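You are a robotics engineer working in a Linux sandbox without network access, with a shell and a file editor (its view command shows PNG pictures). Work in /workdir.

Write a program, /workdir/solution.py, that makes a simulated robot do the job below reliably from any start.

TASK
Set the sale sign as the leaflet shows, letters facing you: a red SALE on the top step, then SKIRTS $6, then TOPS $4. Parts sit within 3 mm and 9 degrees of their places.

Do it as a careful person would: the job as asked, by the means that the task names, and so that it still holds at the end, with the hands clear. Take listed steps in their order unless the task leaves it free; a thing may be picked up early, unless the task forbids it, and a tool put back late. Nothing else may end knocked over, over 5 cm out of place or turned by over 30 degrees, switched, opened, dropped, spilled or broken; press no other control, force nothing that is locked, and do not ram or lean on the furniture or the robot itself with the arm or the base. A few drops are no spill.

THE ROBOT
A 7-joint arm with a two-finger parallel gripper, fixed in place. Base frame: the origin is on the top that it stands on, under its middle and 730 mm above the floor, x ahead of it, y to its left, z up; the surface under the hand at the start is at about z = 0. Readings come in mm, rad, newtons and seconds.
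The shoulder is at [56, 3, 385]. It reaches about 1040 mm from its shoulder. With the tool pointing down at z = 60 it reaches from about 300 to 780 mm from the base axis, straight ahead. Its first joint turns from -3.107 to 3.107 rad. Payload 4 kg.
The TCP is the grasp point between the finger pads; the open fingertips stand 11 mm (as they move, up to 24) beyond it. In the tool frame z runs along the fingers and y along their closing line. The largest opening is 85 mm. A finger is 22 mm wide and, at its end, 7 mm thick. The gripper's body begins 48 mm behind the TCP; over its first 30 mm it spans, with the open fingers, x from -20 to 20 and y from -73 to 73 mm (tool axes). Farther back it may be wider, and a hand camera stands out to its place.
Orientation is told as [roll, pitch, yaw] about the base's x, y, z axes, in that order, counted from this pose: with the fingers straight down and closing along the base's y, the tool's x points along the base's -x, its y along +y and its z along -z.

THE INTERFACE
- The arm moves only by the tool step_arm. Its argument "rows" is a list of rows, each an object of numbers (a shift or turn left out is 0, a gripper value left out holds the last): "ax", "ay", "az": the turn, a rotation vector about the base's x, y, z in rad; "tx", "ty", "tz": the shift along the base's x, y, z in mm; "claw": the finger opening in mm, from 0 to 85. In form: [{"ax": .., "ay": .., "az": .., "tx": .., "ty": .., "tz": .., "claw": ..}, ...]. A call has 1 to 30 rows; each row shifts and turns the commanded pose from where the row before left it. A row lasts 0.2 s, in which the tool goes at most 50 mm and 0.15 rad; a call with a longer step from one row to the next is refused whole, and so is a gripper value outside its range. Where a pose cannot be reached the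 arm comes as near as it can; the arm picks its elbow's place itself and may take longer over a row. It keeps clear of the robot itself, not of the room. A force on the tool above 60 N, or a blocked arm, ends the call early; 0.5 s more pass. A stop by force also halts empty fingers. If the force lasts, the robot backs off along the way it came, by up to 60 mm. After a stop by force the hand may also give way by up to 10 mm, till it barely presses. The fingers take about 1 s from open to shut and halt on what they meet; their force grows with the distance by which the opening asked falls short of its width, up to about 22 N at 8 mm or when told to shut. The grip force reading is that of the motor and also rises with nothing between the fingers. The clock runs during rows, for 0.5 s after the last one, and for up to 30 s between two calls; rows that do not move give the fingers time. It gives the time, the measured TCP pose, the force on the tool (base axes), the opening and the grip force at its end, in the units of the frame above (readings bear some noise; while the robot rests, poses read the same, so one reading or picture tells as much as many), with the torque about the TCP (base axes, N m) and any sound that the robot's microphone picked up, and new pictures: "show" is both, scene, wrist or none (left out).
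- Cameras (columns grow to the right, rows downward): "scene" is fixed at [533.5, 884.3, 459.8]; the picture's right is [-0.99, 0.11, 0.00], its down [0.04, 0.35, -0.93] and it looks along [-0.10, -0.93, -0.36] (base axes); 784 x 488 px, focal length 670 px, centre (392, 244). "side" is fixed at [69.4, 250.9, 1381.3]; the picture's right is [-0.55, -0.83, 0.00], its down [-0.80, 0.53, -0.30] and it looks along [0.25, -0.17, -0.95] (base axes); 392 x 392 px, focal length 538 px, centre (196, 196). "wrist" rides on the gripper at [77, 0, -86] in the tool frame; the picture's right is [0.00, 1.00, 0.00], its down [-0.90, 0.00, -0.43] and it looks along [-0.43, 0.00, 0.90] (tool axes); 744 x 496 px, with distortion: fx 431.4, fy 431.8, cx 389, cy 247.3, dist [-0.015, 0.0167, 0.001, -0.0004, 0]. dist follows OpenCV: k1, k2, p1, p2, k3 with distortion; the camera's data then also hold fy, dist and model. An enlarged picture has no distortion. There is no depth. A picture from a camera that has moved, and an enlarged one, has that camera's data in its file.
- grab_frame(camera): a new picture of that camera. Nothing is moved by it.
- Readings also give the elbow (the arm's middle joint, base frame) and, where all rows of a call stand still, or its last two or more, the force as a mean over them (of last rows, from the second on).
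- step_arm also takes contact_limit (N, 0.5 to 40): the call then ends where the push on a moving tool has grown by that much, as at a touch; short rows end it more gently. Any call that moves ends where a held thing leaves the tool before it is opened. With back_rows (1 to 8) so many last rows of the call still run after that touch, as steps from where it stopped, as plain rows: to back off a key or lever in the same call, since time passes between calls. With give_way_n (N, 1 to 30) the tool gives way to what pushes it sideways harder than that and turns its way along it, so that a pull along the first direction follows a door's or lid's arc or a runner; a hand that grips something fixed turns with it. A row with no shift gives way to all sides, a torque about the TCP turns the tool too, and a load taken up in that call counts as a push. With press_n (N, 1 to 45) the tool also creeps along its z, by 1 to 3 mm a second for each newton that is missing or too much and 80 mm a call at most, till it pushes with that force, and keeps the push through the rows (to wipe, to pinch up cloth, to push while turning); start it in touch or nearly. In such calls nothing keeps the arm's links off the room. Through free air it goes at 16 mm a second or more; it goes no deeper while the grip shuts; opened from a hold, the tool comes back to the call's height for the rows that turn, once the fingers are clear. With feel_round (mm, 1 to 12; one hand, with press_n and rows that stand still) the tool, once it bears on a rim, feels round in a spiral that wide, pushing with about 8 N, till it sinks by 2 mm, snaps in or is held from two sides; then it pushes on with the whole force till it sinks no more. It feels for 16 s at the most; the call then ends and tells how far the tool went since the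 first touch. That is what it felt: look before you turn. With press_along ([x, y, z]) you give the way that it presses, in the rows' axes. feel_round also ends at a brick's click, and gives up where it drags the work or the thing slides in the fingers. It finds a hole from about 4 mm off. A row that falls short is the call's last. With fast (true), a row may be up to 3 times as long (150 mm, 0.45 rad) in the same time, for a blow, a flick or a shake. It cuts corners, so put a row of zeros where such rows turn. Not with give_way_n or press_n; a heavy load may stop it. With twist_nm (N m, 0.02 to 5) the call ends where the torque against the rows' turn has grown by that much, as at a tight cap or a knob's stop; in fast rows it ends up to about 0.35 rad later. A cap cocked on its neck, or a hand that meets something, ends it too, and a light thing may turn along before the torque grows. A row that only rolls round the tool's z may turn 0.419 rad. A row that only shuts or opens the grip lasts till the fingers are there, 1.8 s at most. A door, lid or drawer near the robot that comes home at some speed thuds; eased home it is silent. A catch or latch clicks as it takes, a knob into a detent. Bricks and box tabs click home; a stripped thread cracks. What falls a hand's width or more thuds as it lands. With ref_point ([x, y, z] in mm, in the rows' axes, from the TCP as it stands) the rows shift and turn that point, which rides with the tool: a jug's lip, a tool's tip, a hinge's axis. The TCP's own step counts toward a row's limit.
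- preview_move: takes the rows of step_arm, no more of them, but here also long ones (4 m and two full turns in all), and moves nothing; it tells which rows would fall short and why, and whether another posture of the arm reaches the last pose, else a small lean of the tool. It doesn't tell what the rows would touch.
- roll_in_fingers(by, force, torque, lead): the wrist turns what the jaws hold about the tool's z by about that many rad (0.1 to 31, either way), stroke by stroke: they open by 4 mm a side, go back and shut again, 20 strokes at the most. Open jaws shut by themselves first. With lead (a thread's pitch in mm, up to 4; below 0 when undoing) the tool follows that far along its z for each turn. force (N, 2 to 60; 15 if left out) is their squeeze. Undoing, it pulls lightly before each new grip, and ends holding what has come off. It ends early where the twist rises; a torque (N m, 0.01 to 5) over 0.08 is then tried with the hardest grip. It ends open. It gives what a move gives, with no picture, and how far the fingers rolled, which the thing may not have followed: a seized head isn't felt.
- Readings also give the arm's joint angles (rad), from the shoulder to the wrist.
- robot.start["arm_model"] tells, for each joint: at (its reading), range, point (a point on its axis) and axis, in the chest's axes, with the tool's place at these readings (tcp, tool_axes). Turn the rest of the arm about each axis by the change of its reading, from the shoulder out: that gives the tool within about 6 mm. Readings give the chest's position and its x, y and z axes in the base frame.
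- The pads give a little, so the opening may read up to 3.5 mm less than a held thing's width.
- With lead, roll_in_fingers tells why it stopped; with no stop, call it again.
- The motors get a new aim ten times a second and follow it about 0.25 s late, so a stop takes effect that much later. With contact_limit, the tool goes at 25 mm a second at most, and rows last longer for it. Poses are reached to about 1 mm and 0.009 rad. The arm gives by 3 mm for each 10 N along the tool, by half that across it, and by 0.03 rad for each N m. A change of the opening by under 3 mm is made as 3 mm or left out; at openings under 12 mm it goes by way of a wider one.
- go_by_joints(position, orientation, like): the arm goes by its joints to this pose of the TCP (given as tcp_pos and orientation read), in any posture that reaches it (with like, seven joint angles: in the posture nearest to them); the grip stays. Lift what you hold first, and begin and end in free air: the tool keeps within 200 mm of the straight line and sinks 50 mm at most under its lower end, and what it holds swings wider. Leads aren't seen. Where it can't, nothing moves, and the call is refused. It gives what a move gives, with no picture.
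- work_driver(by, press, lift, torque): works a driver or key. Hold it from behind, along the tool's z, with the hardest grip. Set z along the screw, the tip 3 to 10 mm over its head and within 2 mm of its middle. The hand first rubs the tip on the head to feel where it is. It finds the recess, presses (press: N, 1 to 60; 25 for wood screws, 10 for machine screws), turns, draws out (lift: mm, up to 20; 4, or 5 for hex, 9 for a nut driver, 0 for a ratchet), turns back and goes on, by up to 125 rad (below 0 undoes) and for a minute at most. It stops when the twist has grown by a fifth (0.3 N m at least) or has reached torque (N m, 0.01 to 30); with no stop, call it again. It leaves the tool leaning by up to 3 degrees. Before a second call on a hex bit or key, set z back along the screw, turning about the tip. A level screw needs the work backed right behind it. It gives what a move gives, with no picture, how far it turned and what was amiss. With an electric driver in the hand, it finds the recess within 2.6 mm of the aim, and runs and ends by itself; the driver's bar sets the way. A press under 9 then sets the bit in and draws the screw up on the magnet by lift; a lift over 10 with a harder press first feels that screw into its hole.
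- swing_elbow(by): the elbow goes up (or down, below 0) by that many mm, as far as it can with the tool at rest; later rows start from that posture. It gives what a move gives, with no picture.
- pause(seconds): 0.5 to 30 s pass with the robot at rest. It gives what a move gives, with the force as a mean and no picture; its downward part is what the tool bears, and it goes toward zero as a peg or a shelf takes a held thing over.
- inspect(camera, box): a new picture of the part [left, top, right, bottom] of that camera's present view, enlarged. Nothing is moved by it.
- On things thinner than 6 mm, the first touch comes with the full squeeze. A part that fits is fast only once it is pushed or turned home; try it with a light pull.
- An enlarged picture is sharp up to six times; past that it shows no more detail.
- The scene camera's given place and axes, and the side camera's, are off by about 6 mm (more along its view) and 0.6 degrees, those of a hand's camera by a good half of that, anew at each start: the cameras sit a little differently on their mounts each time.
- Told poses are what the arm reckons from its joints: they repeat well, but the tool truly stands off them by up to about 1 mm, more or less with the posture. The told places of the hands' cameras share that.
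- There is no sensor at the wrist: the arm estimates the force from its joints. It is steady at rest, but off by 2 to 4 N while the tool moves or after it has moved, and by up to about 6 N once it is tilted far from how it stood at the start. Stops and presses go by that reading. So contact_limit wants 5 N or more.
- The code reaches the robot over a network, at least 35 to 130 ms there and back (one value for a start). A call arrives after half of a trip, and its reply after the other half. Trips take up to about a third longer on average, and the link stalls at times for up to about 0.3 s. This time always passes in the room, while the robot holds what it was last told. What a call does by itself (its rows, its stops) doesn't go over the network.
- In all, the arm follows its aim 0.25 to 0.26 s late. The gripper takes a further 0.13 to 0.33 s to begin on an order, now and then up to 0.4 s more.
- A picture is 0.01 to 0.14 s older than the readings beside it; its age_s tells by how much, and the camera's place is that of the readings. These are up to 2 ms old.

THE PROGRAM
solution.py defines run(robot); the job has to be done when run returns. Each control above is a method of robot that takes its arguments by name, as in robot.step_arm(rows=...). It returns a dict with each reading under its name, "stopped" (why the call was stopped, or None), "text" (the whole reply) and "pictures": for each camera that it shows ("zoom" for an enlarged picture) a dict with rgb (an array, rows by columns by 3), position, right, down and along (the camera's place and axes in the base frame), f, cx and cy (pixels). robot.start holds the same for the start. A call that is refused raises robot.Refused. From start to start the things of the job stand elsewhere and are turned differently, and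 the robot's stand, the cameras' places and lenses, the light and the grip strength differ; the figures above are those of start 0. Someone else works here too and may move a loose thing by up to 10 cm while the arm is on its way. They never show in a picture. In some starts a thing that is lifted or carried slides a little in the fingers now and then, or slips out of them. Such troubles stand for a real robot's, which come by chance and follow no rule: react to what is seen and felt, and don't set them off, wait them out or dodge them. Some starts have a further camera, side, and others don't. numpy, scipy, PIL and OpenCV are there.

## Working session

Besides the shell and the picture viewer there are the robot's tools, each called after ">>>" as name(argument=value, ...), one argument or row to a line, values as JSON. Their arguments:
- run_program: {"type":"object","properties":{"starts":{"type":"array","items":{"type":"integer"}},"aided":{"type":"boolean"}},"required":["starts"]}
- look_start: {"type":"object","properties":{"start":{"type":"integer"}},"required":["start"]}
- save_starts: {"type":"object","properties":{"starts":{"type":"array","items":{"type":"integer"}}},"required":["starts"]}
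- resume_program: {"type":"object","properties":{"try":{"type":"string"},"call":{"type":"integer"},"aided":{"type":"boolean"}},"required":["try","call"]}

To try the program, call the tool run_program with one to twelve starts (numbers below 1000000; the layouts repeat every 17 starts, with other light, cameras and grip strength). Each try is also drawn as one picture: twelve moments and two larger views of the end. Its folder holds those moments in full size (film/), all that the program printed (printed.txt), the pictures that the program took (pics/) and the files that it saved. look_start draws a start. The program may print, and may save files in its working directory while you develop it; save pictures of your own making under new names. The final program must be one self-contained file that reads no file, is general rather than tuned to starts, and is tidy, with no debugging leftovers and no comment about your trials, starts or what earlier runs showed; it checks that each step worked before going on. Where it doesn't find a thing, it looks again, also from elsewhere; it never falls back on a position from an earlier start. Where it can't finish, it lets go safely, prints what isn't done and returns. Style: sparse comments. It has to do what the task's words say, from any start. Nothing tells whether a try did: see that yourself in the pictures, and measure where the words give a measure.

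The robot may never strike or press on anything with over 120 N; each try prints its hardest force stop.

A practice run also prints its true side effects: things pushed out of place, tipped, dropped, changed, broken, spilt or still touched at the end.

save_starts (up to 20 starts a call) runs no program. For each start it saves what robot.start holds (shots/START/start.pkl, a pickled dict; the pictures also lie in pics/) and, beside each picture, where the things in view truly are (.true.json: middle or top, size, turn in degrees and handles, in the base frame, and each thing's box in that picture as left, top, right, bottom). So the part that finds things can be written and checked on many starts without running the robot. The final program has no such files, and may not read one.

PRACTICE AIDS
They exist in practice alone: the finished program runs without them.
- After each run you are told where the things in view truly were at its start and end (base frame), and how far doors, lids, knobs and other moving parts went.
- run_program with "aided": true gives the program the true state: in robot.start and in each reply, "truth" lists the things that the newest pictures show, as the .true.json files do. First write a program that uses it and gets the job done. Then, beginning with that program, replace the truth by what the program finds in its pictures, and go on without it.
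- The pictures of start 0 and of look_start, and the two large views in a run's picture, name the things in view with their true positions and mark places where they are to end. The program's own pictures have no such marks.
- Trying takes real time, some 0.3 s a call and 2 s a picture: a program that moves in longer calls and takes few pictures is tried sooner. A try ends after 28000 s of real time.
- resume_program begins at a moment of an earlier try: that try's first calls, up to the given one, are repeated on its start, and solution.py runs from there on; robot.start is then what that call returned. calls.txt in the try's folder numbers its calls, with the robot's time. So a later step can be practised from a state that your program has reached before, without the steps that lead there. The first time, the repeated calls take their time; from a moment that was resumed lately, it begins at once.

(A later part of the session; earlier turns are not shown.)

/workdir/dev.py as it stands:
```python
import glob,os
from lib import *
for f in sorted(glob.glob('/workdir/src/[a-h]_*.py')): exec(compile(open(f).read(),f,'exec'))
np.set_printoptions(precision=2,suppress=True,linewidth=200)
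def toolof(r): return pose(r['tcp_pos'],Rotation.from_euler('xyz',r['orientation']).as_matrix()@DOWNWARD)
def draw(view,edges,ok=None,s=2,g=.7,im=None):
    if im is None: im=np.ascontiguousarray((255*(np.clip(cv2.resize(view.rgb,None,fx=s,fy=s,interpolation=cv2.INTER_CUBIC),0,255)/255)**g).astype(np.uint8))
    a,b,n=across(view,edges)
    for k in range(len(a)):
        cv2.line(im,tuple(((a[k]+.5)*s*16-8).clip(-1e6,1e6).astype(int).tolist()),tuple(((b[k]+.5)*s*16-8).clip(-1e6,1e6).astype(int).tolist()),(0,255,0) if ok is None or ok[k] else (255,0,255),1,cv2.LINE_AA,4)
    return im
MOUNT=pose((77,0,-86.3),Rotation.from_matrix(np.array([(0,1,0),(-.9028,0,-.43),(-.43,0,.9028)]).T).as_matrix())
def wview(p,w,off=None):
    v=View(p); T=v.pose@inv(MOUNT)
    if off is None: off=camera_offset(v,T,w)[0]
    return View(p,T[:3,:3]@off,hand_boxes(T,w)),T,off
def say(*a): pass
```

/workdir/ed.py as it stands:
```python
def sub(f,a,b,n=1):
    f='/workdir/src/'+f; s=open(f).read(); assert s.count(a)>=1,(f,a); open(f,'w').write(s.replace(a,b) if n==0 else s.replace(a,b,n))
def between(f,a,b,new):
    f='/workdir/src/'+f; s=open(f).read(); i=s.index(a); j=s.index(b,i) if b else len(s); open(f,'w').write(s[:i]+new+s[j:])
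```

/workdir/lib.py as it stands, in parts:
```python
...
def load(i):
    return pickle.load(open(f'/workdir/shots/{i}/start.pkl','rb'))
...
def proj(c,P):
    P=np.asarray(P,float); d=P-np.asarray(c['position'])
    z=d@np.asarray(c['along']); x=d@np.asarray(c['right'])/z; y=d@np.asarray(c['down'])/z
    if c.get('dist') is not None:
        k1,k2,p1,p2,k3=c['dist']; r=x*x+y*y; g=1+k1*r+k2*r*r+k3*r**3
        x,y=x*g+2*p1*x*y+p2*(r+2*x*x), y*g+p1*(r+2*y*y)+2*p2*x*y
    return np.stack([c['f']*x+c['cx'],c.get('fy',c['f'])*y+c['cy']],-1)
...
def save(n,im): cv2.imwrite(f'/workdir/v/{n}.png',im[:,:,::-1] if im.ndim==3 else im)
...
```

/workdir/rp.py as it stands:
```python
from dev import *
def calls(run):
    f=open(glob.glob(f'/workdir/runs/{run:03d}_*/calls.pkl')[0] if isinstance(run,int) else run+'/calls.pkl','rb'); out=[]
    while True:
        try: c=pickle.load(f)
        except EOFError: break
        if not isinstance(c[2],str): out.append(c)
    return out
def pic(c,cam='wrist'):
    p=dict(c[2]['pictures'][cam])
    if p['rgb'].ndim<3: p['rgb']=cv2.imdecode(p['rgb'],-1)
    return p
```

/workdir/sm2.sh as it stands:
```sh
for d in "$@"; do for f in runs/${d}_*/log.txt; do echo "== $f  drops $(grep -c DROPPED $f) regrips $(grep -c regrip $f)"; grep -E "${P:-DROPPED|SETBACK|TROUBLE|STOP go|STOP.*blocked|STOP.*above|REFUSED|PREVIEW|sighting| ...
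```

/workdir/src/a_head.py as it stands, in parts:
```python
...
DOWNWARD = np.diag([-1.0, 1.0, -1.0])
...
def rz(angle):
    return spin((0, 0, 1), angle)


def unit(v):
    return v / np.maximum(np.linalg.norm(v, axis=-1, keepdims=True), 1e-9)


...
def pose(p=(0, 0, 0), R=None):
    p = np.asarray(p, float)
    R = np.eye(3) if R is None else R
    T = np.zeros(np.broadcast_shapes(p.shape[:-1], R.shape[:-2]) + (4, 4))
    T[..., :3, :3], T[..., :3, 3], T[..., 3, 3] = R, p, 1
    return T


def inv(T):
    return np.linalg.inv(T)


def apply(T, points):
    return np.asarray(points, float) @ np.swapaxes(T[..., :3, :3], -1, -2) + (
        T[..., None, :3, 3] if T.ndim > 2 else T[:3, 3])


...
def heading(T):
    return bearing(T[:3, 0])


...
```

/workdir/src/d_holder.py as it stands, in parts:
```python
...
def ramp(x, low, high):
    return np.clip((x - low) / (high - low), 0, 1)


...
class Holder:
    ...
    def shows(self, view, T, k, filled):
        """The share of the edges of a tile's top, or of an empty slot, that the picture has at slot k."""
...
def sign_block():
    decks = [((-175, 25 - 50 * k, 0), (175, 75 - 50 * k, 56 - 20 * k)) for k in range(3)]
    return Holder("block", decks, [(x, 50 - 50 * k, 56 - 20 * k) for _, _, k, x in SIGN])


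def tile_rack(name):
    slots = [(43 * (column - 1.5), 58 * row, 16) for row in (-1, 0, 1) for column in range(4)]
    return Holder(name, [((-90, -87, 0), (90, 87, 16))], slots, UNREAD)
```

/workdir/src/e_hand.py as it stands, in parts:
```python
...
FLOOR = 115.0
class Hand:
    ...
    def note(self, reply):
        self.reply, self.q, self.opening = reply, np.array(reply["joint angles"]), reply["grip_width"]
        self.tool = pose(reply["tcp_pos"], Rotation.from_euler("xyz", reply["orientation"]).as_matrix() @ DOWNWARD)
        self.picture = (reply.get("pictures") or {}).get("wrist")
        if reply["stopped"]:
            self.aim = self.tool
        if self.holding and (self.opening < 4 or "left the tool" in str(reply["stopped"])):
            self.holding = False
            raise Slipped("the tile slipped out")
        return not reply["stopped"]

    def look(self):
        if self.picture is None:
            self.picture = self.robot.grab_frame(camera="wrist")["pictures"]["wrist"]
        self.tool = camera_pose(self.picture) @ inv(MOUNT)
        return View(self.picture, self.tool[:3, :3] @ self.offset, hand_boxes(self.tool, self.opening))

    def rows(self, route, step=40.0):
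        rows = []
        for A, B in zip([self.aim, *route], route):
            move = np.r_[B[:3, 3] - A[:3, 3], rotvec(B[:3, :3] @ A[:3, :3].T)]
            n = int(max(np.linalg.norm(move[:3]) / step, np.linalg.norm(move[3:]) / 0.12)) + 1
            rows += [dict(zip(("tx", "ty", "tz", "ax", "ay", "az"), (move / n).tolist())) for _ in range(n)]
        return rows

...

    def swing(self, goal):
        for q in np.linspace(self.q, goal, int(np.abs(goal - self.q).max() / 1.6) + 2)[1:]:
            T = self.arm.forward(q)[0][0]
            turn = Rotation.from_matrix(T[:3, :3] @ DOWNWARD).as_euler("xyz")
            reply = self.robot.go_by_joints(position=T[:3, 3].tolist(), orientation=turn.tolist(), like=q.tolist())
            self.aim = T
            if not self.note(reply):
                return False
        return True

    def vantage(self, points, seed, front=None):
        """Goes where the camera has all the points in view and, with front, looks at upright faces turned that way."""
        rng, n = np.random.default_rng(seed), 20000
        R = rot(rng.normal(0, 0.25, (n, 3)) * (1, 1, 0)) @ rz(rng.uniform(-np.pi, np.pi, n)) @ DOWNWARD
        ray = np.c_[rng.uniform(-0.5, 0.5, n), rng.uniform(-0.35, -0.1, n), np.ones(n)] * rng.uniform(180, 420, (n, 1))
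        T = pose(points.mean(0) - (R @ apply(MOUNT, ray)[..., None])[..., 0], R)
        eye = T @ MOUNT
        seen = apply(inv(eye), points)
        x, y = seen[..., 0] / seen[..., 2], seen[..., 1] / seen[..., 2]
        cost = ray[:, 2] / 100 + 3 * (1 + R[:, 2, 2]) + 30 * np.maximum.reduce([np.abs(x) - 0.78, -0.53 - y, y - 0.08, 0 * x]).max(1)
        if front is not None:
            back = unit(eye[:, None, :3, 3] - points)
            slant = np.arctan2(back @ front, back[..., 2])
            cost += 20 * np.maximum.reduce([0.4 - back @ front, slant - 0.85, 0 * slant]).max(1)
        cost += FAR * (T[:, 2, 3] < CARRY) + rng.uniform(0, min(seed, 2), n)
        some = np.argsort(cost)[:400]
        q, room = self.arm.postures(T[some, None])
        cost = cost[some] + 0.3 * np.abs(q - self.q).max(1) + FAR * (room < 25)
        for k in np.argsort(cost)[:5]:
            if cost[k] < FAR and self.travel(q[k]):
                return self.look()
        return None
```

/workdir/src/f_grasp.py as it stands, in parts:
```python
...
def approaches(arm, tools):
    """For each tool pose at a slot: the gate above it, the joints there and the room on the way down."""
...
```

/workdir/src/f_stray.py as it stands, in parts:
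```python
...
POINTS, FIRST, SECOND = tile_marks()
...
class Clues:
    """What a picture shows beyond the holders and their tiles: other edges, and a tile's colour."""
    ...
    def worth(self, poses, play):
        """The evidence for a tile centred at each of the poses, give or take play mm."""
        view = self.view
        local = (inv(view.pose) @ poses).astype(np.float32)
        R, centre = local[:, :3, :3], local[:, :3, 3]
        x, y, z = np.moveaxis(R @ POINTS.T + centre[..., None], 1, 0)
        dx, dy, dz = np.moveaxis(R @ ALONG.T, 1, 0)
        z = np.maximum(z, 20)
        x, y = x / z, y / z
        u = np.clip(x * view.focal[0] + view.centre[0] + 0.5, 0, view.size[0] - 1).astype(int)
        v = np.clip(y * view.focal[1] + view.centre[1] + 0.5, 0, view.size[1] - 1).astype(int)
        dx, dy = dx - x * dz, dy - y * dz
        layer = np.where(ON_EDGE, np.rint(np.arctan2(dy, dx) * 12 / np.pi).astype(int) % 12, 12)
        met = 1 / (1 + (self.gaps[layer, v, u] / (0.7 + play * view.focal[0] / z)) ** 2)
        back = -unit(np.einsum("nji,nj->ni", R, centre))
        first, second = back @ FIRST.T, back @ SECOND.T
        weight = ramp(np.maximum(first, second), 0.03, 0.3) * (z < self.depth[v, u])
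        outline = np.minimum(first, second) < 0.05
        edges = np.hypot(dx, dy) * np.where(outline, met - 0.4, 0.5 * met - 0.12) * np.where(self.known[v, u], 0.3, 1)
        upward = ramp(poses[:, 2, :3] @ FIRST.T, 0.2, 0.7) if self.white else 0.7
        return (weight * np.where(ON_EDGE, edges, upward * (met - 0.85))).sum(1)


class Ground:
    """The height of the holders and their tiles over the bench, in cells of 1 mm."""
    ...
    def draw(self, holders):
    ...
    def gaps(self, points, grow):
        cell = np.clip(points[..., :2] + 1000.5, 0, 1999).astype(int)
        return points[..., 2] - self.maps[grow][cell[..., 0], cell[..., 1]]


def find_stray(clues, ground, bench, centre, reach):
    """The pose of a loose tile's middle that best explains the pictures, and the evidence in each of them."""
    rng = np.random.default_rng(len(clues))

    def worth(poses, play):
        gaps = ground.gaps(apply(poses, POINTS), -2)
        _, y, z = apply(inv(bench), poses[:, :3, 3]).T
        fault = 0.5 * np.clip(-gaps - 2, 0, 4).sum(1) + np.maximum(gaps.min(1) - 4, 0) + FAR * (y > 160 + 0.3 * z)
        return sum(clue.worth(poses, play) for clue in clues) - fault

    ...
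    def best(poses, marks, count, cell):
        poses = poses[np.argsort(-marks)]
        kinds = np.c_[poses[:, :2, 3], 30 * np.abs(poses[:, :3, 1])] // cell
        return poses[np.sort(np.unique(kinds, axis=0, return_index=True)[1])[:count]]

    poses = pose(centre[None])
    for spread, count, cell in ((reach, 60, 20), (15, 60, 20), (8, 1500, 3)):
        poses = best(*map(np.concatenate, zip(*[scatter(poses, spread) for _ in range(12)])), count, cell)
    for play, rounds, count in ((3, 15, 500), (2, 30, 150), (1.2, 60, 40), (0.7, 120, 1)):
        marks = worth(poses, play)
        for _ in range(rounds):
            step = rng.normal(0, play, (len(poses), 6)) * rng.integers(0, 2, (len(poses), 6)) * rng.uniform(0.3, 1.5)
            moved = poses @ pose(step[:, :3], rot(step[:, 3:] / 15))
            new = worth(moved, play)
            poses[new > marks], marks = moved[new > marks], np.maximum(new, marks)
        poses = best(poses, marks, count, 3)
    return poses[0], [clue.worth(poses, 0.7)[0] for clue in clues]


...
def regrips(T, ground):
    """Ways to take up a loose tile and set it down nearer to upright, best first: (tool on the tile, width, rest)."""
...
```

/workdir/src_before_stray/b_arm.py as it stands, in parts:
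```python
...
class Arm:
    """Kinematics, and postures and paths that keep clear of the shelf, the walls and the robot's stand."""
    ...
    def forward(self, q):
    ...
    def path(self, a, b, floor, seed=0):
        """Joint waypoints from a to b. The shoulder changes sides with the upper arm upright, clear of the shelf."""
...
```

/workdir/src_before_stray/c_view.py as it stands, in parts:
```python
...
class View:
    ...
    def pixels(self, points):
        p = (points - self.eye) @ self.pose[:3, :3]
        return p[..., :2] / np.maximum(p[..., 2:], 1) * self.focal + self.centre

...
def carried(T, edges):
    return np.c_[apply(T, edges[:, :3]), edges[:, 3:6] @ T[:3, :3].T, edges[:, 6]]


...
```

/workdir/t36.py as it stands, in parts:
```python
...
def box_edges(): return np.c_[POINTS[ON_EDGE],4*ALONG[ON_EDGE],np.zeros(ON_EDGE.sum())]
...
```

```bash
cd /workdir && ls -l --time-style=full-iso runs/017_start42/*.pkl runs/017_start42/log.txt runs/017_start43/*.pkl runs/017_start43/log.txt | awk '{print $7,$9}' | cut -c1-8,19- | sed 's/runs.017_//' | awk 'NR%3==0' | tr '\n' ' '; du -sh runs/017*; df -h . | tail -1; P='DROPPED|SETBACK|TROUBLE|STOP go|STOP.*blocked|STOP.*above|REFUSED|PREVIEW|FOUND|regrip|as from|touched|proof' N=200 W=125 sh sm2.sh 017 | awk '$1>535 || /==/ || f {print} /start43/{f=1}' | cut -c1-125 | head -110
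```

```text
09:24:04 start42/found0078.pkl 09:26:18 start42/found0157.pkl 09:29:19 start42/found0263.pkl 09:33:07 start42/found0422.pkl 09:45:04 start42/found0807.pkl 09:49:14 start42/found0972.pkl 09:52:39 start42/found1114.pkl 09:23:44 start43/found0068.pkl 10:21:27 start43/found0393.pkl 10:23:16 start43/found0442.pkl 10:25:01 start43/found0490.pkl 10:26:41 start43/found0537.pkl 10:28:16 start43/found0582.pkl 10:29:44 start43/found0625.pkl 10:31:10 start43/found0668.pkl 10:32:42 start43/found0712.pkl 10:34:19 start43/found0758.pkl 10:36:17 start43/found0808.pkl 10:38:47 start43/found0874.pkl 10:40:54 start43/found0924.pkl 10:42:57 start43/found0972.pkl 10:44:48 start43/found1017.pkl 10:46:56 start43/found1068.pkl 10:49:00 start43/found1115.pkl 10:51:18 start43/found1166.pkl 10:53:32 start43/found1216.pkl 10:55:36 start43/found1265.pkl 10:58:36 start43/found1331.pkl 11:00:56 start43/found1380.pkl 11:04:11 start43/found1454.pkl 11:05:57 start43/found1506.pkl 11:07:57 start43/found1558.pkl 11:10:04 start43/found1610.pkl 11:12:09 start43/found1661.pkl 11:14:24 start43/found1713.pkl 11:16:38 start43/found1766.pkl 11:18:56 start43/found1819.pkl 11:21:46 start43/found1884.pkl 11:23:33 start43/found1930.pkl 11:25:12 start43/found1974.pkl 11:27:01 start43/found2023.pkl 11:28:50 start43/found2072.pkl 11:30:40 start43/found2121.pkl 11:32:34 start43/found2169.pkl 11:34:25 start43/found2217.pkl 11:36:14 start43/found2263.pkl 11:38:07 start43/found2309.pkl 11:40:41 start43/found2376.pkl 11:42:44 start43/found2424.pkl 11:44:39 start43/found2475.pkl 11:46:40 start43/found2528.pkl 11:48:31 start43/found2577.pkl 11:50:20 start43/found2624.pkl 11:52:17 start43/found2671.pkl 11:54:19 start43/found2721.pkl 11:56:25 start43/found2770.pkl 11:59:27 start43/found2839.pkl 12:01:47 start43/found2887.pkl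 12:03:56 start43/found2937.pkl 12:06:15 start43/found2986.pkl 12:09:36 start43/found3037.pkl 12:12:01 start43/found3085.pkl 12:14:11 start43/found3132.pkl 12:16:29 start43/found3179.pkl 12:18:46 start43/found3226.pkl 12:20:39 start43/found3273.pkl 12:23:23 start43/found3342.pkl 12:25:13 start43/found3388.pkl 12:27:12 start43/found3439.pkl 12:29:17 start43/found3490.pkl 12:31:21 start43/found3538.pkl 12:33:18 start43/found3587.pkl 12:35:10 start43/found3636.pkl 12:37:25 start43/found3686.pkl 12:39:33 start43/found3734.pkl 12:41:36 start43/found3782.pkl 12:44:20 start43/found3845.pkl 12:46:20 start43/found3895.pkl 12:48:29 start43/found3942.pkl 12:50:22 start43/found3991.pkl 12:52:57 start43/found4044.pkl 13:10:56 start43/found4115.pkl 13:32:13 start43/found4199.pkl 13:41:21 start43/found4235.pkl 14:15:07 start43/found4382.pkl 14:22:01 start43/found4491.pkl 285M	runs/017_start42
1.4G	runs/017_start43
/dev/vda        252G  6.6G   75G   9% /
== runs/017_start42/log.txt  drops 8 regrips 13
746 1838s TROUBLE the tile is lost
760 1879s DROPPED ('yellow', '$') 10 0.94 [ 251.9 -280.5 165.2]
782 1941s FOUND ('yellow', '$') [ 282.28 -239.87 58. ] [-0. 0. 1.] True []
782 1941s regrip 8.00 [-0. -0. -1.] to [0. 0. 1.] [401.34 337.18 22. ]
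807 2001s FOUND ('yellow', '$') [401.69 337.44 22. ] [ 0. -0. 1.] True []
807 2001s as from a slot [0 1]
888 2138s DROPPED ('white', 'P') 14 0.00 [ 154.1 -401.7 166.4]
910 2199s FOUND ('white', 'P') [ 157.35 -381.56 20. ] [-0. 1. 0.] False [('err', [0.3, 0.4, 0.0], 90)]
910 2199s regrip 32.00 [ 0. 0. -1.] to [0. 1. 0.] [401.34 337.18 4. ]
940 2286s FOUND ('white', 'P') [400.72 336.23 4. ] [-0. 1. 0.] False [('err', [-1.3, -0.8, 0.0], 90)]
940 2286s regrip 32.00 [ 0.71 -0. -0.71] to [0. 0. 1.] [401.34 337.18 22. ]
972 2372s FOUND ('white', 'P') [401.81 336.89 22. ] [-0. 0. -1.] True [('err', [-0.2, -0.1, 18.0], 90)]
972 2372s regrip 32.00 [ 0.71 0. -0.71] to [-0. -1. 0.] [401.34 337.18 4. ]
999 2440s FOUND ('white', 'P') [401.26 336.79 4. ] [ 0. -1. 0.] True [('err', [-0.7, -0.2, 0.0], 90)]
999 2440s regrip 32.00 [-0.71 0. -0.71] to [0. 0. 1.] [401.34 337.18 22. ]
1025 2510s FOUND ('white', 'P') [400.72 336.66 22. ] [0. 0. 1.] True [('err', [-1.3, -0.3, 0.0], 0)]
1025 2510s as from a slot [0 1]
1089 2615s DROPPED ('yellow', '4') 17 1.00 [ 217.1 -213.5 165.8]
1114 2674s FOUND ('yellow', '4') [ 216.77 -214.7 27. ] [0. 0. 1.] True []
1114 2674s as from a slot [0 1]
1134 2720s proof 0.93 0.97 0.95 0.94 0.94 0.95 0.94 0.94 0.69 0.93 0.94 0.93 0.93 0.93 0.93 0.93 0.93
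1136 2722s proof 0.71
1141 2741s proof 0.68
1143 2744s proof 0.67
== runs/017_start43/log.txt  drops 3 regrips 117
47 91s DROPPED ('red', 'A') 1 0.43 [416.7 1.6 166.9]
68 138s FOUND ('red', 'A') [426.21 -99.93 4. ] [ 0. -1. -0.] True [('err', [0.2, 0.1, 0.0], 90)]
68 138s regrip 32.00 [-0. 0. -1.] to [-0. -1. 0.] [ 76.53 486.1 4. ]
92 222s FOUND ('red', 'A') [ 77.23 485.91 4. ] [-0. -1. 0.] True [('err', [1.2, -0.1, 0.0], 90)]
92 222s regrip 32.00 [ 0.71 0. -0.71] to [0. 0. 1.] [ 76.53 486.1 22. ]
103 260s SETBACK the place is out of reach [92.80 484.20 165.40 | -3.2 -135.0 -1.4]
139 472s REFUSED go_by_joints it found no way there; nothing moved
145 492s REFUSED go_by_joints it found no way there; nothing moved
238 951s STOP go_by_joints the arm was blocked (upper arm on something outside); the commanded pose is now the measured one [
313 1246s REFUSED go_by_joints it found no way there; nothing moved
349 1446s TROUBLE the tile is lost
356 1467s SETBACK the fingers met something [314.70 -173.30 80.70 | 128.8 -125.5 0.1]
378 1520s FOUND ('red', 'L') [ 313.69 -174.01 27. ] [-0. -0. 1.] True [('err', [-0.3, -0.0, 0.0], 0)]
378 1520s as from a slot [0 1]
384 1545s touched [0.49 0.11 -30.10 | 0.2 0.4 0.0]
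384 1545s SETBACK the fingers met something [313.60 -174.50 80.10 | 130.0 -124.3 0.7]
393 1560s FOUND ('red', 'L') [ 313.99 -174.31 27. ] [ 0. -0. 1.] True [('err', [-0.0, -0.3, 0.0], 0)]
393 1560s as from a slot [0 1]
398 1575s touched [0.69 -0.10 -30.10 | 0.3 0.1 0.2]
398 1575s SETBACK the fingers met something [314.10 -175.00 80.10 | -127.7 126.6 -0.4]
408 1593s FOUND ('red', 'L') [ 315.56 -178.95 32. ] [1. 0. 0.] False [('err', [1.6, -4.9, 5.0], 0)]
408 1593s regrip 8.00 [-0.71 0. -0.71] to [0. 0. 1.] [ 76.53 486.1 22. ]
416 1621s touched [-26.55 -0.31 -25.71 | 0.0 -0.4 0.3]
416 1621s SETBACK the fingers met something [315.30 -162.60 85.90 | 101.0 100.2 -42.0]
427 1645s FOUND ('red', 'L') [ 314.59 -174.84 27. ] [0. 0. 1.] True [('err', [0.6, 0.2, 0.0], 0)]
427 1645s as from a slot [0 1]
432 1661s touched [0.96 -0.30 -29.30 | 0.1 0.5 0.2]
432 1661s SETBACK the fingers met something [314.90 -175.80 79.30 | 127.7 -126.4 0.7]
442 1678s FOUND ('red', 'L') [ 314.74 -175.63 32. ] [ 1. -0. -0.] False [('err', [0.7, -0.6, 5.0], 0)]
442 1678s regrip 8.00 [-0.71 -0. -0.71] to [0. 0. 1.] [ 76.53 486.1 22. ]
448 1699s touched [-26.28 -0.13 -25.70 | -0.1 -0.1 -0.0]
448 1699s SETBACK the fingers met something [314.60 -159.10 85.70 | 100.6 100.9 -41.7]
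458 1718s FOUND ('red', 'L') [ 313.41 -175.2 27. ] [ 0. -0. 1.] True [('err', [-0.6, 0.8, 0.0], 0)]
458 1718s as from a slot [0 1]
463 1734s touched [0.30 -0.20 -29.60 | 0.0 -0.1 -0.2]
463 1734s SETBACK the fingers met something [313.60 -175.50 79.60 | -126.7 127.7 0.1]
474 1759s FOUND ('red', 'L') [ 314.25 -175.53 27. ] [0. 0. 1.] True [('err', [0.2, -0.5, 0.0], 0)]
474 1759s as from a slot [0 1]
479 1773s touched [0.48 -0.14 -29.20 | -0.0 0.3 0.4]
479 1773s SETBACK the fingers met something [314.40 -176.00 79.20 | 128.5 -125.7 0.3]
490 1795s FOUND ('red', 'L') [ 314.46 -174.92 27. ] [-0. 0. 1.] True [('err', [0.5, 0.1, 0.0], 0)]
490 1795s as from a slot [0 1]
495 1808s touched [0.37 0.07 -29.60 | 0.1 0.1 -0.1]
495 1808s SETBACK the fingers met something [314.40 -175.30 79.60 | -128.9 125.6 -0.3]
507 1834s FOUND ('red', 'L') [ 314.48 -175.89 27. ] [ 0. -0. 1.] True [('err', [0.5, -0.9, 0.0], 0)]
507 1834s as from a slot [0 1]
512 1849s touched [0.51 -0.22 -29.20 | 0.1 0.2 -0.0]
512 1849s SETBACK the fingers met something [314.70 -176.40 79.20 | 127.3 -127.2 0.3]
522 1869s FOUND ('red', 'L') [ 314.09 -174.66 27. ] [-0. -0. 1.] True [('err', [0.1, 0.3, 0.0], 0)]
522 1869s as from a slot [0 1]
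527 1885s touched [0.64 -0.30 -29.30 | 0.0 0.0 0.3]
527 1885s SETBACK the fingers met something [314.40 -175.30 79.30 | 127.9 -126.7 0.0]
537 1906s FOUND ('red', 'L') [ 314.54 -175.48 27. ] [-0. 0. 1.] True [('err', [0.5, -0.5, 0.0], 0)]
537 1906s as from a slot [0 1]
542 1920s touched [0.92 -0.15 -29.20 | 0.1 0.3 0.0]
542 1920s SETBACK the fingers met something [314.70 -176.40 79.20 | 128.0 -126.4 0.4]
552 1938s FOUND ('red', 'L') [ 314.73 -174.87 27. ] [-0. -0. 1.] True [('err', [1.7, 0.1, 0.0], 0)]
552 1938s as from a slot [0 1]
557 1955s touched [0.85 0.17 -29.40 | -0.1 0.0 -0.1]
557 1955s SETBACK the fingers met something [314.50 -175.70 79.40 | 123.0 -131.3 -0.1]
567 1974s FOUND ('red', 'L') [ 314.51 -174.71 27. ] [0. 0. 1.] True [('err', [0.5, 0.3, 0.0], 0)]
567 1974s as from a slot [0 1]
572 1991s touched [0.70 -0.68 -29.20 | -0.1 0.3 0.2]
572 1991s SETBACK the fingers met something [315.20 -175.40 79.20 | 127.7 -126.4 0.2]
582 2011s FOUND ('red', 'L') [ 313.42 -175.18 27. ] [ 0. -0. 1.] True [('err', [-0.6, -0.2, 0.0], 0)]
582 2011s as from a slot [0 1]
587 2025s touched [0.32 0.22 -29.20 | 0.0 0.1 -0.0]
587 2025s SETBACK the fingers met something [313.20 -175.50 79.20 | 127.9 -126.6 0.1]
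597 2045s FOUND ('red', 'L') [ 314.19 -173.07 27. ] [ 0. -0. 1.] True [('err', [1.2, 1.9, 0.0], 0)]
597 2045s as from a slot [0 1]
602 2061s touched [0.74 -0.21 -29.70 | 0.3 0.2 0.2]
602 2061s SETBACK the fingers met something [314.40 -173.80 79.70 | -127.3 127.2 -0.6]
611 2074s FOUND ('red', 'L') [ 314.33 -174.21 27. ] [ 0. -0. 1.] True [('err', [1.3, 0.8, 0.0], 0)]
611 2074s as from a slot [0 1]
616 2087s touched [0.29 -0.06 -29.50 | 0.0 -0.0 -0.1]
616 2087s SETBACK the fingers met something [314.40 -174.50 79.50 | 129.6 -125.0 0.0]
625 2101s FOUND ('red', 'L') [ 313.86 -175.22 33.76] [ 1. -0.02 -0.1 ] False [('err', [0.9, -1.2, 6.8], 0)]
625 2101s regrip 8.00 [ 0.1 0.02 -1. ] to [1. 0. 0.] [ 76.53 486.1 16. ]
630 2118s touched [2.20 -0.54 -19.79 | -0.1 0.3 -0.2]
630 2118s SETBACK the fingers met something [315.10 -173.10 77.50 | 126.2 -121.3 5.4]
639 2130s FOUND ('red', 'L') [ 314.92 -173.24 36.17] [-0.06 0.17 0.98] True [('err', [1.9, 0.8, 9.2], 0)]
639 2130s as from a slot [0 1]
644 2144s touched [-0.32 -0.20 -22.25 | 0.1 0.3 -0.1]
644 2144s SETBACK the fingers met something [307.40 -176.20 80.70 | -123.3 117.4 -6.7]
```

```bash
cd /workdir && cat >> rp.py <<'E'
def calls_to(run,last):
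    f=open(run+'/calls.pkl','rb'); out=[]
    while len(out)<=last:
        try: c=pickle.load(f)
        except EOFError: break
        if not isinstance(c[2],str): out.append(c)
    return out
E
cat > t40.py <<'E'
from rp import *
C=calls_to('runs/017_start42',595); ims=[]
for n in range(536,593):
    if C[n][0]=='grab_frame' and (n<=557 or n>575):
        p=pic(C[n]); uv=proj(p,(363,-161,56)); s=1.5
        im=cv2.warpAffine(p['rgb'],np.array([[s,0,110-s*uv[0]],[0,s,110-s*uv[1]]]),(220,220))
        cv2.putText(im,str(n),(2,14),0,.5,(0,255,0),1); ims.append(im)
        tr=[t for t in C[n][2]['truth'] if abs(t['centre'][2]-56)<2]
print(tr)
while len(ims)%7: ims.append(ims[0]*0)
save('a',np.vstack([np.hstack(ims[k:k+7]) for k in range(0,len(ims),7)]))
C=calls_to('runs/017_start43',240)
for n in list(range(97,106))+[236,237,238]: print(n,C[n][0],[C[n][2].get(k) for k in ('tcp_pos','joint angles','elbow','stopped')],np.round(C[n][1].get('like',[]),2))
E
python t40.py
```

```text
[{'name': 'letter tile', 'centre': [363.0, -161.0, 56.0], 'size': [32.0, 8.0, 44.0], 'yaw': -137.0, 'tilt': 30, 'foot_top_z': [35.0, 77.0]}]
97 preview_move [None, None, None, None] []
98 step_arm [[93.7, 485.3, 164.9], [1.496, 1.07, 0.752, 1.539, -1.21, 1.621, 2.772], [95.0, 369.9, 583.1], None] []
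99 step_arm [[93.3, 485.4, 54.9], [1.452, 1.274, 0.667, 1.491, -1.309, 1.513, 2.873], [114.0, 400.1, 504.0], None] []
100 step_arm [[93.6, 485.0, 25.6], [1.443, 1.333, 0.653, 1.463, -1.339, 1.492, 2.894], [117.9, 406.0, 479.9], None] []
101 step_arm [[93.3, 485.2, 25.6], [1.447, 1.33, 0.653, 1.468, -1.34, 1.487, 2.897], [117.0, 406.0, 480.9], None] []
102 step_arm [[93.4, 484.8, 51.2], [1.457, 1.281, 0.674, 1.494, -1.319, 1.511, 2.883], [111.9, 401.0, 501.0], None] []
103 step_arm [[92.8, 484.2, 165.4], [1.503, 1.065, 0.757, 1.548, -1.21, 1.62, 2.777], [91.9, 369.1, 585.2], None] []
104 go_by_joints [[139.2, 445.7, 152.6], [1.473, 0.869, 0.581, 1.681, -0.892, 1.197, 1.637], [98.0, 320.8, 654.1], None] [ 1.51  0.89  0.65  1.68 -0.93  1.23  1.67]
105 go_by_joints [[195.3, 429.1, 165.6], [1.489, 0.695, 0.483, 1.82, -0.616, 0.82, 0.529], [88.0, 270.0, 705.9], None] [ 1.52  0.71  0.53  1.82 -0.65  0.84  0.56]
236 grab_frame [None, None, None, None] []
237 go_by_joints [[474.8, 483.0, 207.1], [1.295, 1.21, 1.312, 1.018, -1.131, 1.552, -1.541], [178.0, 378.1, 528.1], None] [ 1.3   1.24  1.38  1.01 -1.19  1.59 -1.53]
238 go_by_joints [[442.9, 454.5, 159.8], [1.056, 1.021, 0.592, 1.14, -0.668, 1.265, -0.822], [243.1, 311.0, 602.1], 'the arm was blocked (upper arm on something outside); the commanded pose is now the measured one'] [ 0.72  1.27  0.    0.33 -0.15  1.85 -0.64]
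```

View /workdir/v/a.png

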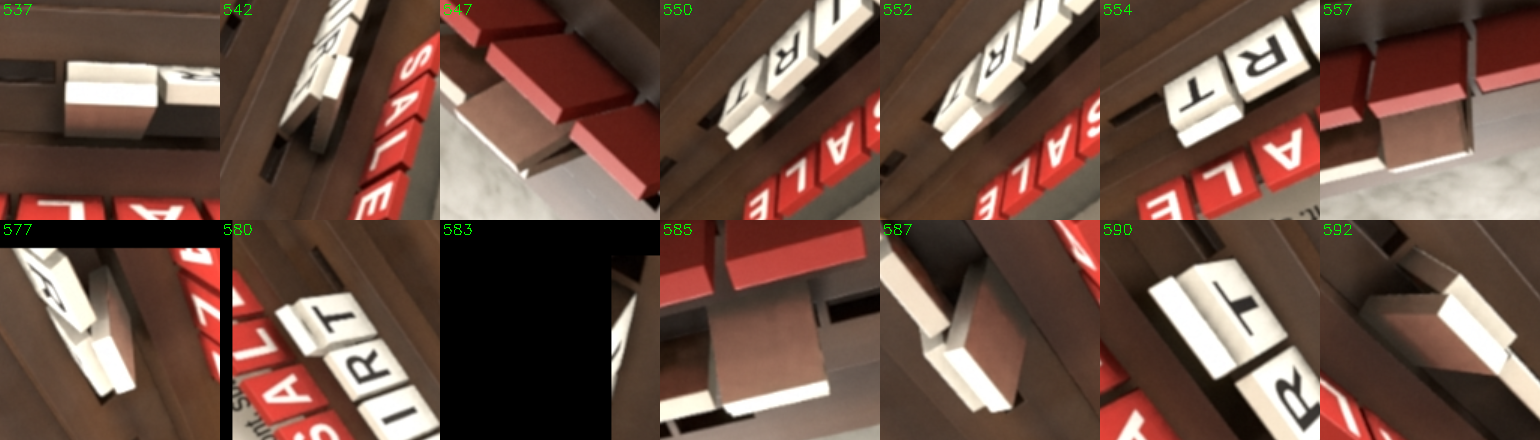

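```bash
cd /workdir && cat > t41.py <<'E'
from rp import *
C=calls_to('runs/017_start43',350)
arm=Arm(C[0][2]); f=pickle.load(open('runs/017_start43/found0092.pkl','rb')); arm.bench=f[4]
def dev(a,b):
    P=arm.forward(np.linspace(a,b,21))[0][:,:3,3]; d=unit(P[-1]-P[0]); r=P-P[0]
    return np.linalg.norm(r-np.outer(r@d,d),axis=1).max().round(), (min(P[0,2],P[-1,2])-P[:,2].min()).round()
a=np.array(C[237][2]['joint angles']); b=np.array(C[238][1]['like'])
print('dev',dev(a,b),'room',arm.room(np.linspace(a,b,9),FLOOR),C[238][1]['position'], 'bench of goal',apply(inv(arm.bench),C[238][1]['position']))
print(C[238][2]['text'][-400:])
q=a=None
for n,c in enumerate(C):
    if c[0]=='go_by_joints':
        b=np.array(c[1]['like']); d=dev(q,b); dt=c[2]['time']-t
        if d[0]>90 or d[1]>25 or c[2]['stopped']: print(n,d,np.abs(b-q).max().round(2),np.abs(b-c[2]['joint angles']).max().round(2),b[[3,5]].round(2))
    if 'joint angles' in c[2]: q=np.array(c[2]['joint angles']); t=c[2]['time']
H=[sign_block(),tile_rack('l'),tile_rack('r')]
for h,(T,tiles) in zip(H,f[5]): h.pose,h.tiles=T,tiles
q=np.array(C[103][2]['joint angles']); G=Ground(H)
ways=regrips(f[2],G); 
for w in ways[:2]:
    goals=pose((76.53,486.1,22),rz(heading(H[0].pose)+np.radians(np.arange(-180,180,15)))@w[3])
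    gate,Q,room=approaches(arm,goals@w[1])
    print(room.round())
    out=[]
    for k in np.flatnonzero(room>3):
        try: out.append(len(arm.path(q,Q[k],FLOOR)))
        except Blocked: out.append('x%.1f'%(Q[k]-q)[4])
    print(out)
E
python t41.py
```

```text
dev (np.float64(68.0), np.float64(51.0)) room [33.69 27.91 17.97 18.74 23.13 27.76 32.56 37.49 39.16] [494.7956162006536, 446.9153743199896, 209.24619489685847] bench of goal [-296.38  169.13  209.25]
gles: [1.056, 1.021, 0.592, 1.14, -0.668, 1.265, -0.822]
elbow: [243.1, 311.0, 602.1]
the upper arm leant on something, up to 56 N
chest position: [-0.2, 0.1, 384.9]
chest axes: [[1.0, 0.0, 0.0], [0.0, 1.0, 0.0], [0.0, 0.0, 1.0]]
hardest press of base, trunk or arm so far: 50 N
stops so far: 1
stopped: the arm was blocked (upper arm on something outside); the commanded pose is now the measured one
7 (np.float64(70.0), np.float64(31.0)) 1.49 0.07 [1.12 1.44]
109 (np.float64(34.0), np.float64(33.0)) 1.38 0.07 [1.95 1.47]
170 (np.float64(101.0), np.float64(0.0)) 1.58 0.09 [2.07 1.61]
171 (np.float64(110.0), np.float64(0.0)) 1.59 0.1 [1.95 1.65]
218 (np.float64(86.0), np.float64(36.0)) 1.55 0.07 [1.54 1.52]
219 (np.float64(105.0), np.float64(12.0)) 1.5 0.02 [2.06 1.8 ]
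238 (np.float64(68.0), np.float64(51.0)) 1.31 0.81 [0.33 1.85]
253 (np.float64(114.0), np.float64(16.0)) 1.37 0.03 [2.37 1.69]
279 (np.float64(142.0), np.float64(0.0)) 1.6 0.07 [1.92 1.56]
280 (np.float64(129.0), np.float64(0.0)) 1.59 0.07 [2.07 1.54]
291 (np.float64(129.0), np.float64(0.0)) 1.38 0.09 [2.24 1.69]
305 (np.float64(100.0), np.float64(0.0)) 1.24 0.08 [1.7  1.62]
306 (np.float64(83.0), np.float64(64.0)) 1.6 0.04 [0.47 1.49]
317 (np.float64(78.0), np.float64(39.0)) 1.0 0.08 [1.74 1.64]
318 (np.float64(121.0), np.float64(0.0)) 1.45 0.09 [1.91 1.58]
319 (np.float64(105.0), np.float64(0.0)) 1.46 0.09 [2.09 1.59]
320 (np.float64(131.0), np.float64(0.0)) 1.47 0.1 [1.74 1.5 ]
[   36.    36.    36.    36. -5000. -5000. -5000. -5000. -5000.     5.   -11.   -24.   -14.    12.    24.    30.    24.    -1.   -47.   -25.    13.    26.    36.    36.]
[1, 1, 1, 1, 2, 'x0.4', 'x0.1', 'x-0.3', 'x-0.8', 1, 1, 1, 1]
[   36.    36.    36.    36. -5000. -5000. -5000. -5000. -5000.     5.   -11.   -24.   -14.    12.    24.   -10.    24.    -1.   -47.    36.    13.    26.    36.    36.]
[1, 1, 1, 1, 2, 'x0.4', 'x0.1', 'x-0.8', 1, 2, 1, 1, 1]
```

```bash
cd /workdir && python - <<'E'
from ed import *
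between('e_hand.py','    def swing(self, goal):','    def vantage','''    def swing(self, goal):
        """Straight in joint space, in parts so short that the robot finds no cause for a way of its own."""
        start = self.q
        for parts in range(int(np.abs(goal - start).max() / 1.6) + 1, 12):
            line = np.linspace(start, goal, 8 * parts + 1)
            z = self.arm.forward(line)[0][:, 2, 3]
            if np.all(np.minimum(z[:-1:8], z[8::8]) - z[:-1].reshape(parts, 8).min(1) < 25):
                break
        for q in line[8::8]:
            T = self.arm.forward(q)[0][0]
            turn = Rotation.from_matrix(T[:3, :3] @ DOWNWARD).as_euler("xyz")
            reply = self.robot.go_by_joints(position=T[:3, 3].tolist(), orientation=turn.tolist(), like=q.tolist())
            self.aim = T
            if not self.note(reply):
                return False
        return True

''')
sub('f_stray.py','ramp(poses[:, 2, :3] @ FIRST.T, 0.2, 0.7) if self.white else 0.7','ramp(poses[:, 2, :3] @ FIRST.T, 0.5, 0.9) if self.white else 0.7')
sub('f_stray.py','FAR * (y > 160 + 0.3 * z)','FAR * (y > 135 + 0.3 * z)')
sub('f_stray.py','return sum(clue.worth(poses, play) for clue in clues) - fault','return evidence(clues, poses, play) - fault')
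sub('f_stray.py','''def find_stray(clues, ground, bench, centre, reach):
    """The pose of a loose tile's middle that best explains the pictures, and the evidence in each of them."""''','''def evidence(clues, poses, play=0.7):
    """What several pictures agree on counts for more than what one of them shows."""
    marks = np.array([clue.worth(poses, play) for clue in clues])
    return (marks - 0.5 * np.maximum(marks - 3, 0)).sum(0)


def find_stray(clues, ground, bench, centre, reach):
    """Poses of a loose tile's middle that explain the pictures, some way apart and the best first."""''')
sub('f_stray.py','(0.7, 120, 1))','(0.7, 120, 40))')
sub('f_stray.py','    return poses[0], [clue.worth(poses, 0.7)[0] for clue in clues]','''    near = np.linalg.norm(poses[:, None, :3, 3] - poses[:, :3, 3], axis=2) < 25
    return poses[~np.tril(near, -1).any(1)]''')
E
cat > t42.py <<'E'
from rp import *
from t36 import box_edges
C=calls_to('runs/017_start42',595)
f=pickle.load(open('runs/017_start42/found0506.pkl','rb'))
H=[sign_block(),tile_rack('l'),tile_rack('r')]
for h,(T,tiles) in zip(H,f[5]): h.pose,h.tiles=T,tiles
H[0].tiles[8]=('white','T'); print(H[1].tiles,H[2].tiles); H[2].tiles[7]=None
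G=Ground(H); rows=[]
for ns,c,r in (((542,547,550),(348,-190,0),140),((552,554,557),(348,-190,0),140),((577,580,583),(263,-43,0),140),((585,587,590,592),(360,-158,56),35)):
    cl=[Clues(wview(pic(C[n]),24,f[3])[0],H,'white') for n in ns]
    P=find_stray(cl,G,f[4],np.array(c,float),r); print(ns,evidence(cl,P)[:4],P[:3,:3,3].round().tolist(),P[0,2,:3],[k.worth(P[:1],.7)[0].round(1) for k in cl])
for k in cl:
    v=k.view; im=draw(v,carried(P[0],box_edges()),s=2); uv=v.pixels(P[0,:3,3])*2; M=np.array([[1,0,150-uv[0]],[0,1,150-uv[1]]])
    e=np.dstack([(k.gaps[:12].min(0)==0)*255,(k.gaps[12]==0)*120,k.known*200]).astype(np.uint8)
    rows.append(np.vstack([cv2.warpAffine(x,M,(300,300)) for x in (im,cv2.resize(e,None,fx=2,fy=2,interpolation=0))]))
save('a',np.hstack(rows))
E
python t42.py
```

```text
[('white', 'C'), ('yellow', '$'), None, None, None, ('yellow', '5'), ('white', 'N'), ('yellow', '6'), None, ('white', 'S'), None, None] [('white', 'O'), None, ('yellow', '4'), ('white', 'T'), ('yellow', '$'), None, None, ('white', 'S'), ('yellow', '3'), None, ('white', 'P'), None]
(542, 547, 550) [6.66 2.16 1.59 1.25] [[362.0, -161.0, 58.0], [448.0, -43.0, 88.0], [488.0, -184.0, 18.0]] [ 0.06 -0.48  0.87] [np.float64(2.5), np.float64(0.9), np.float64(3.6)]
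(552, 554, 557) [ 2.74 -0.57 -1.09] [[462.0, -139.0, 84.0], [406.0, -182.0, 92.0], [374.0, -194.0, 98.0]] [ 0.28  0.9  -0.32] [np.float64(-0.6), np.float64(3.7), np.float64(-0.0)]
(577, 580, 583) [6.88 3.26 3.14] [[364.0, -161.0, 57.0], [419.0, -139.0, 90.0], [422.0, -181.0, 73.0]] [ 0.01 -0.51  0.86] [np.float64(4.6), np.float64(3.1), np.float64(0.0)]
(585, 587, 590, 592) [13.01] [[363.0, -161.0, 58.0]] [ 0.02 -0.5  -0.87] [np.float64(3.0), np.float64(3.8), np.float64(3.7), np.float64(3.5)]
```

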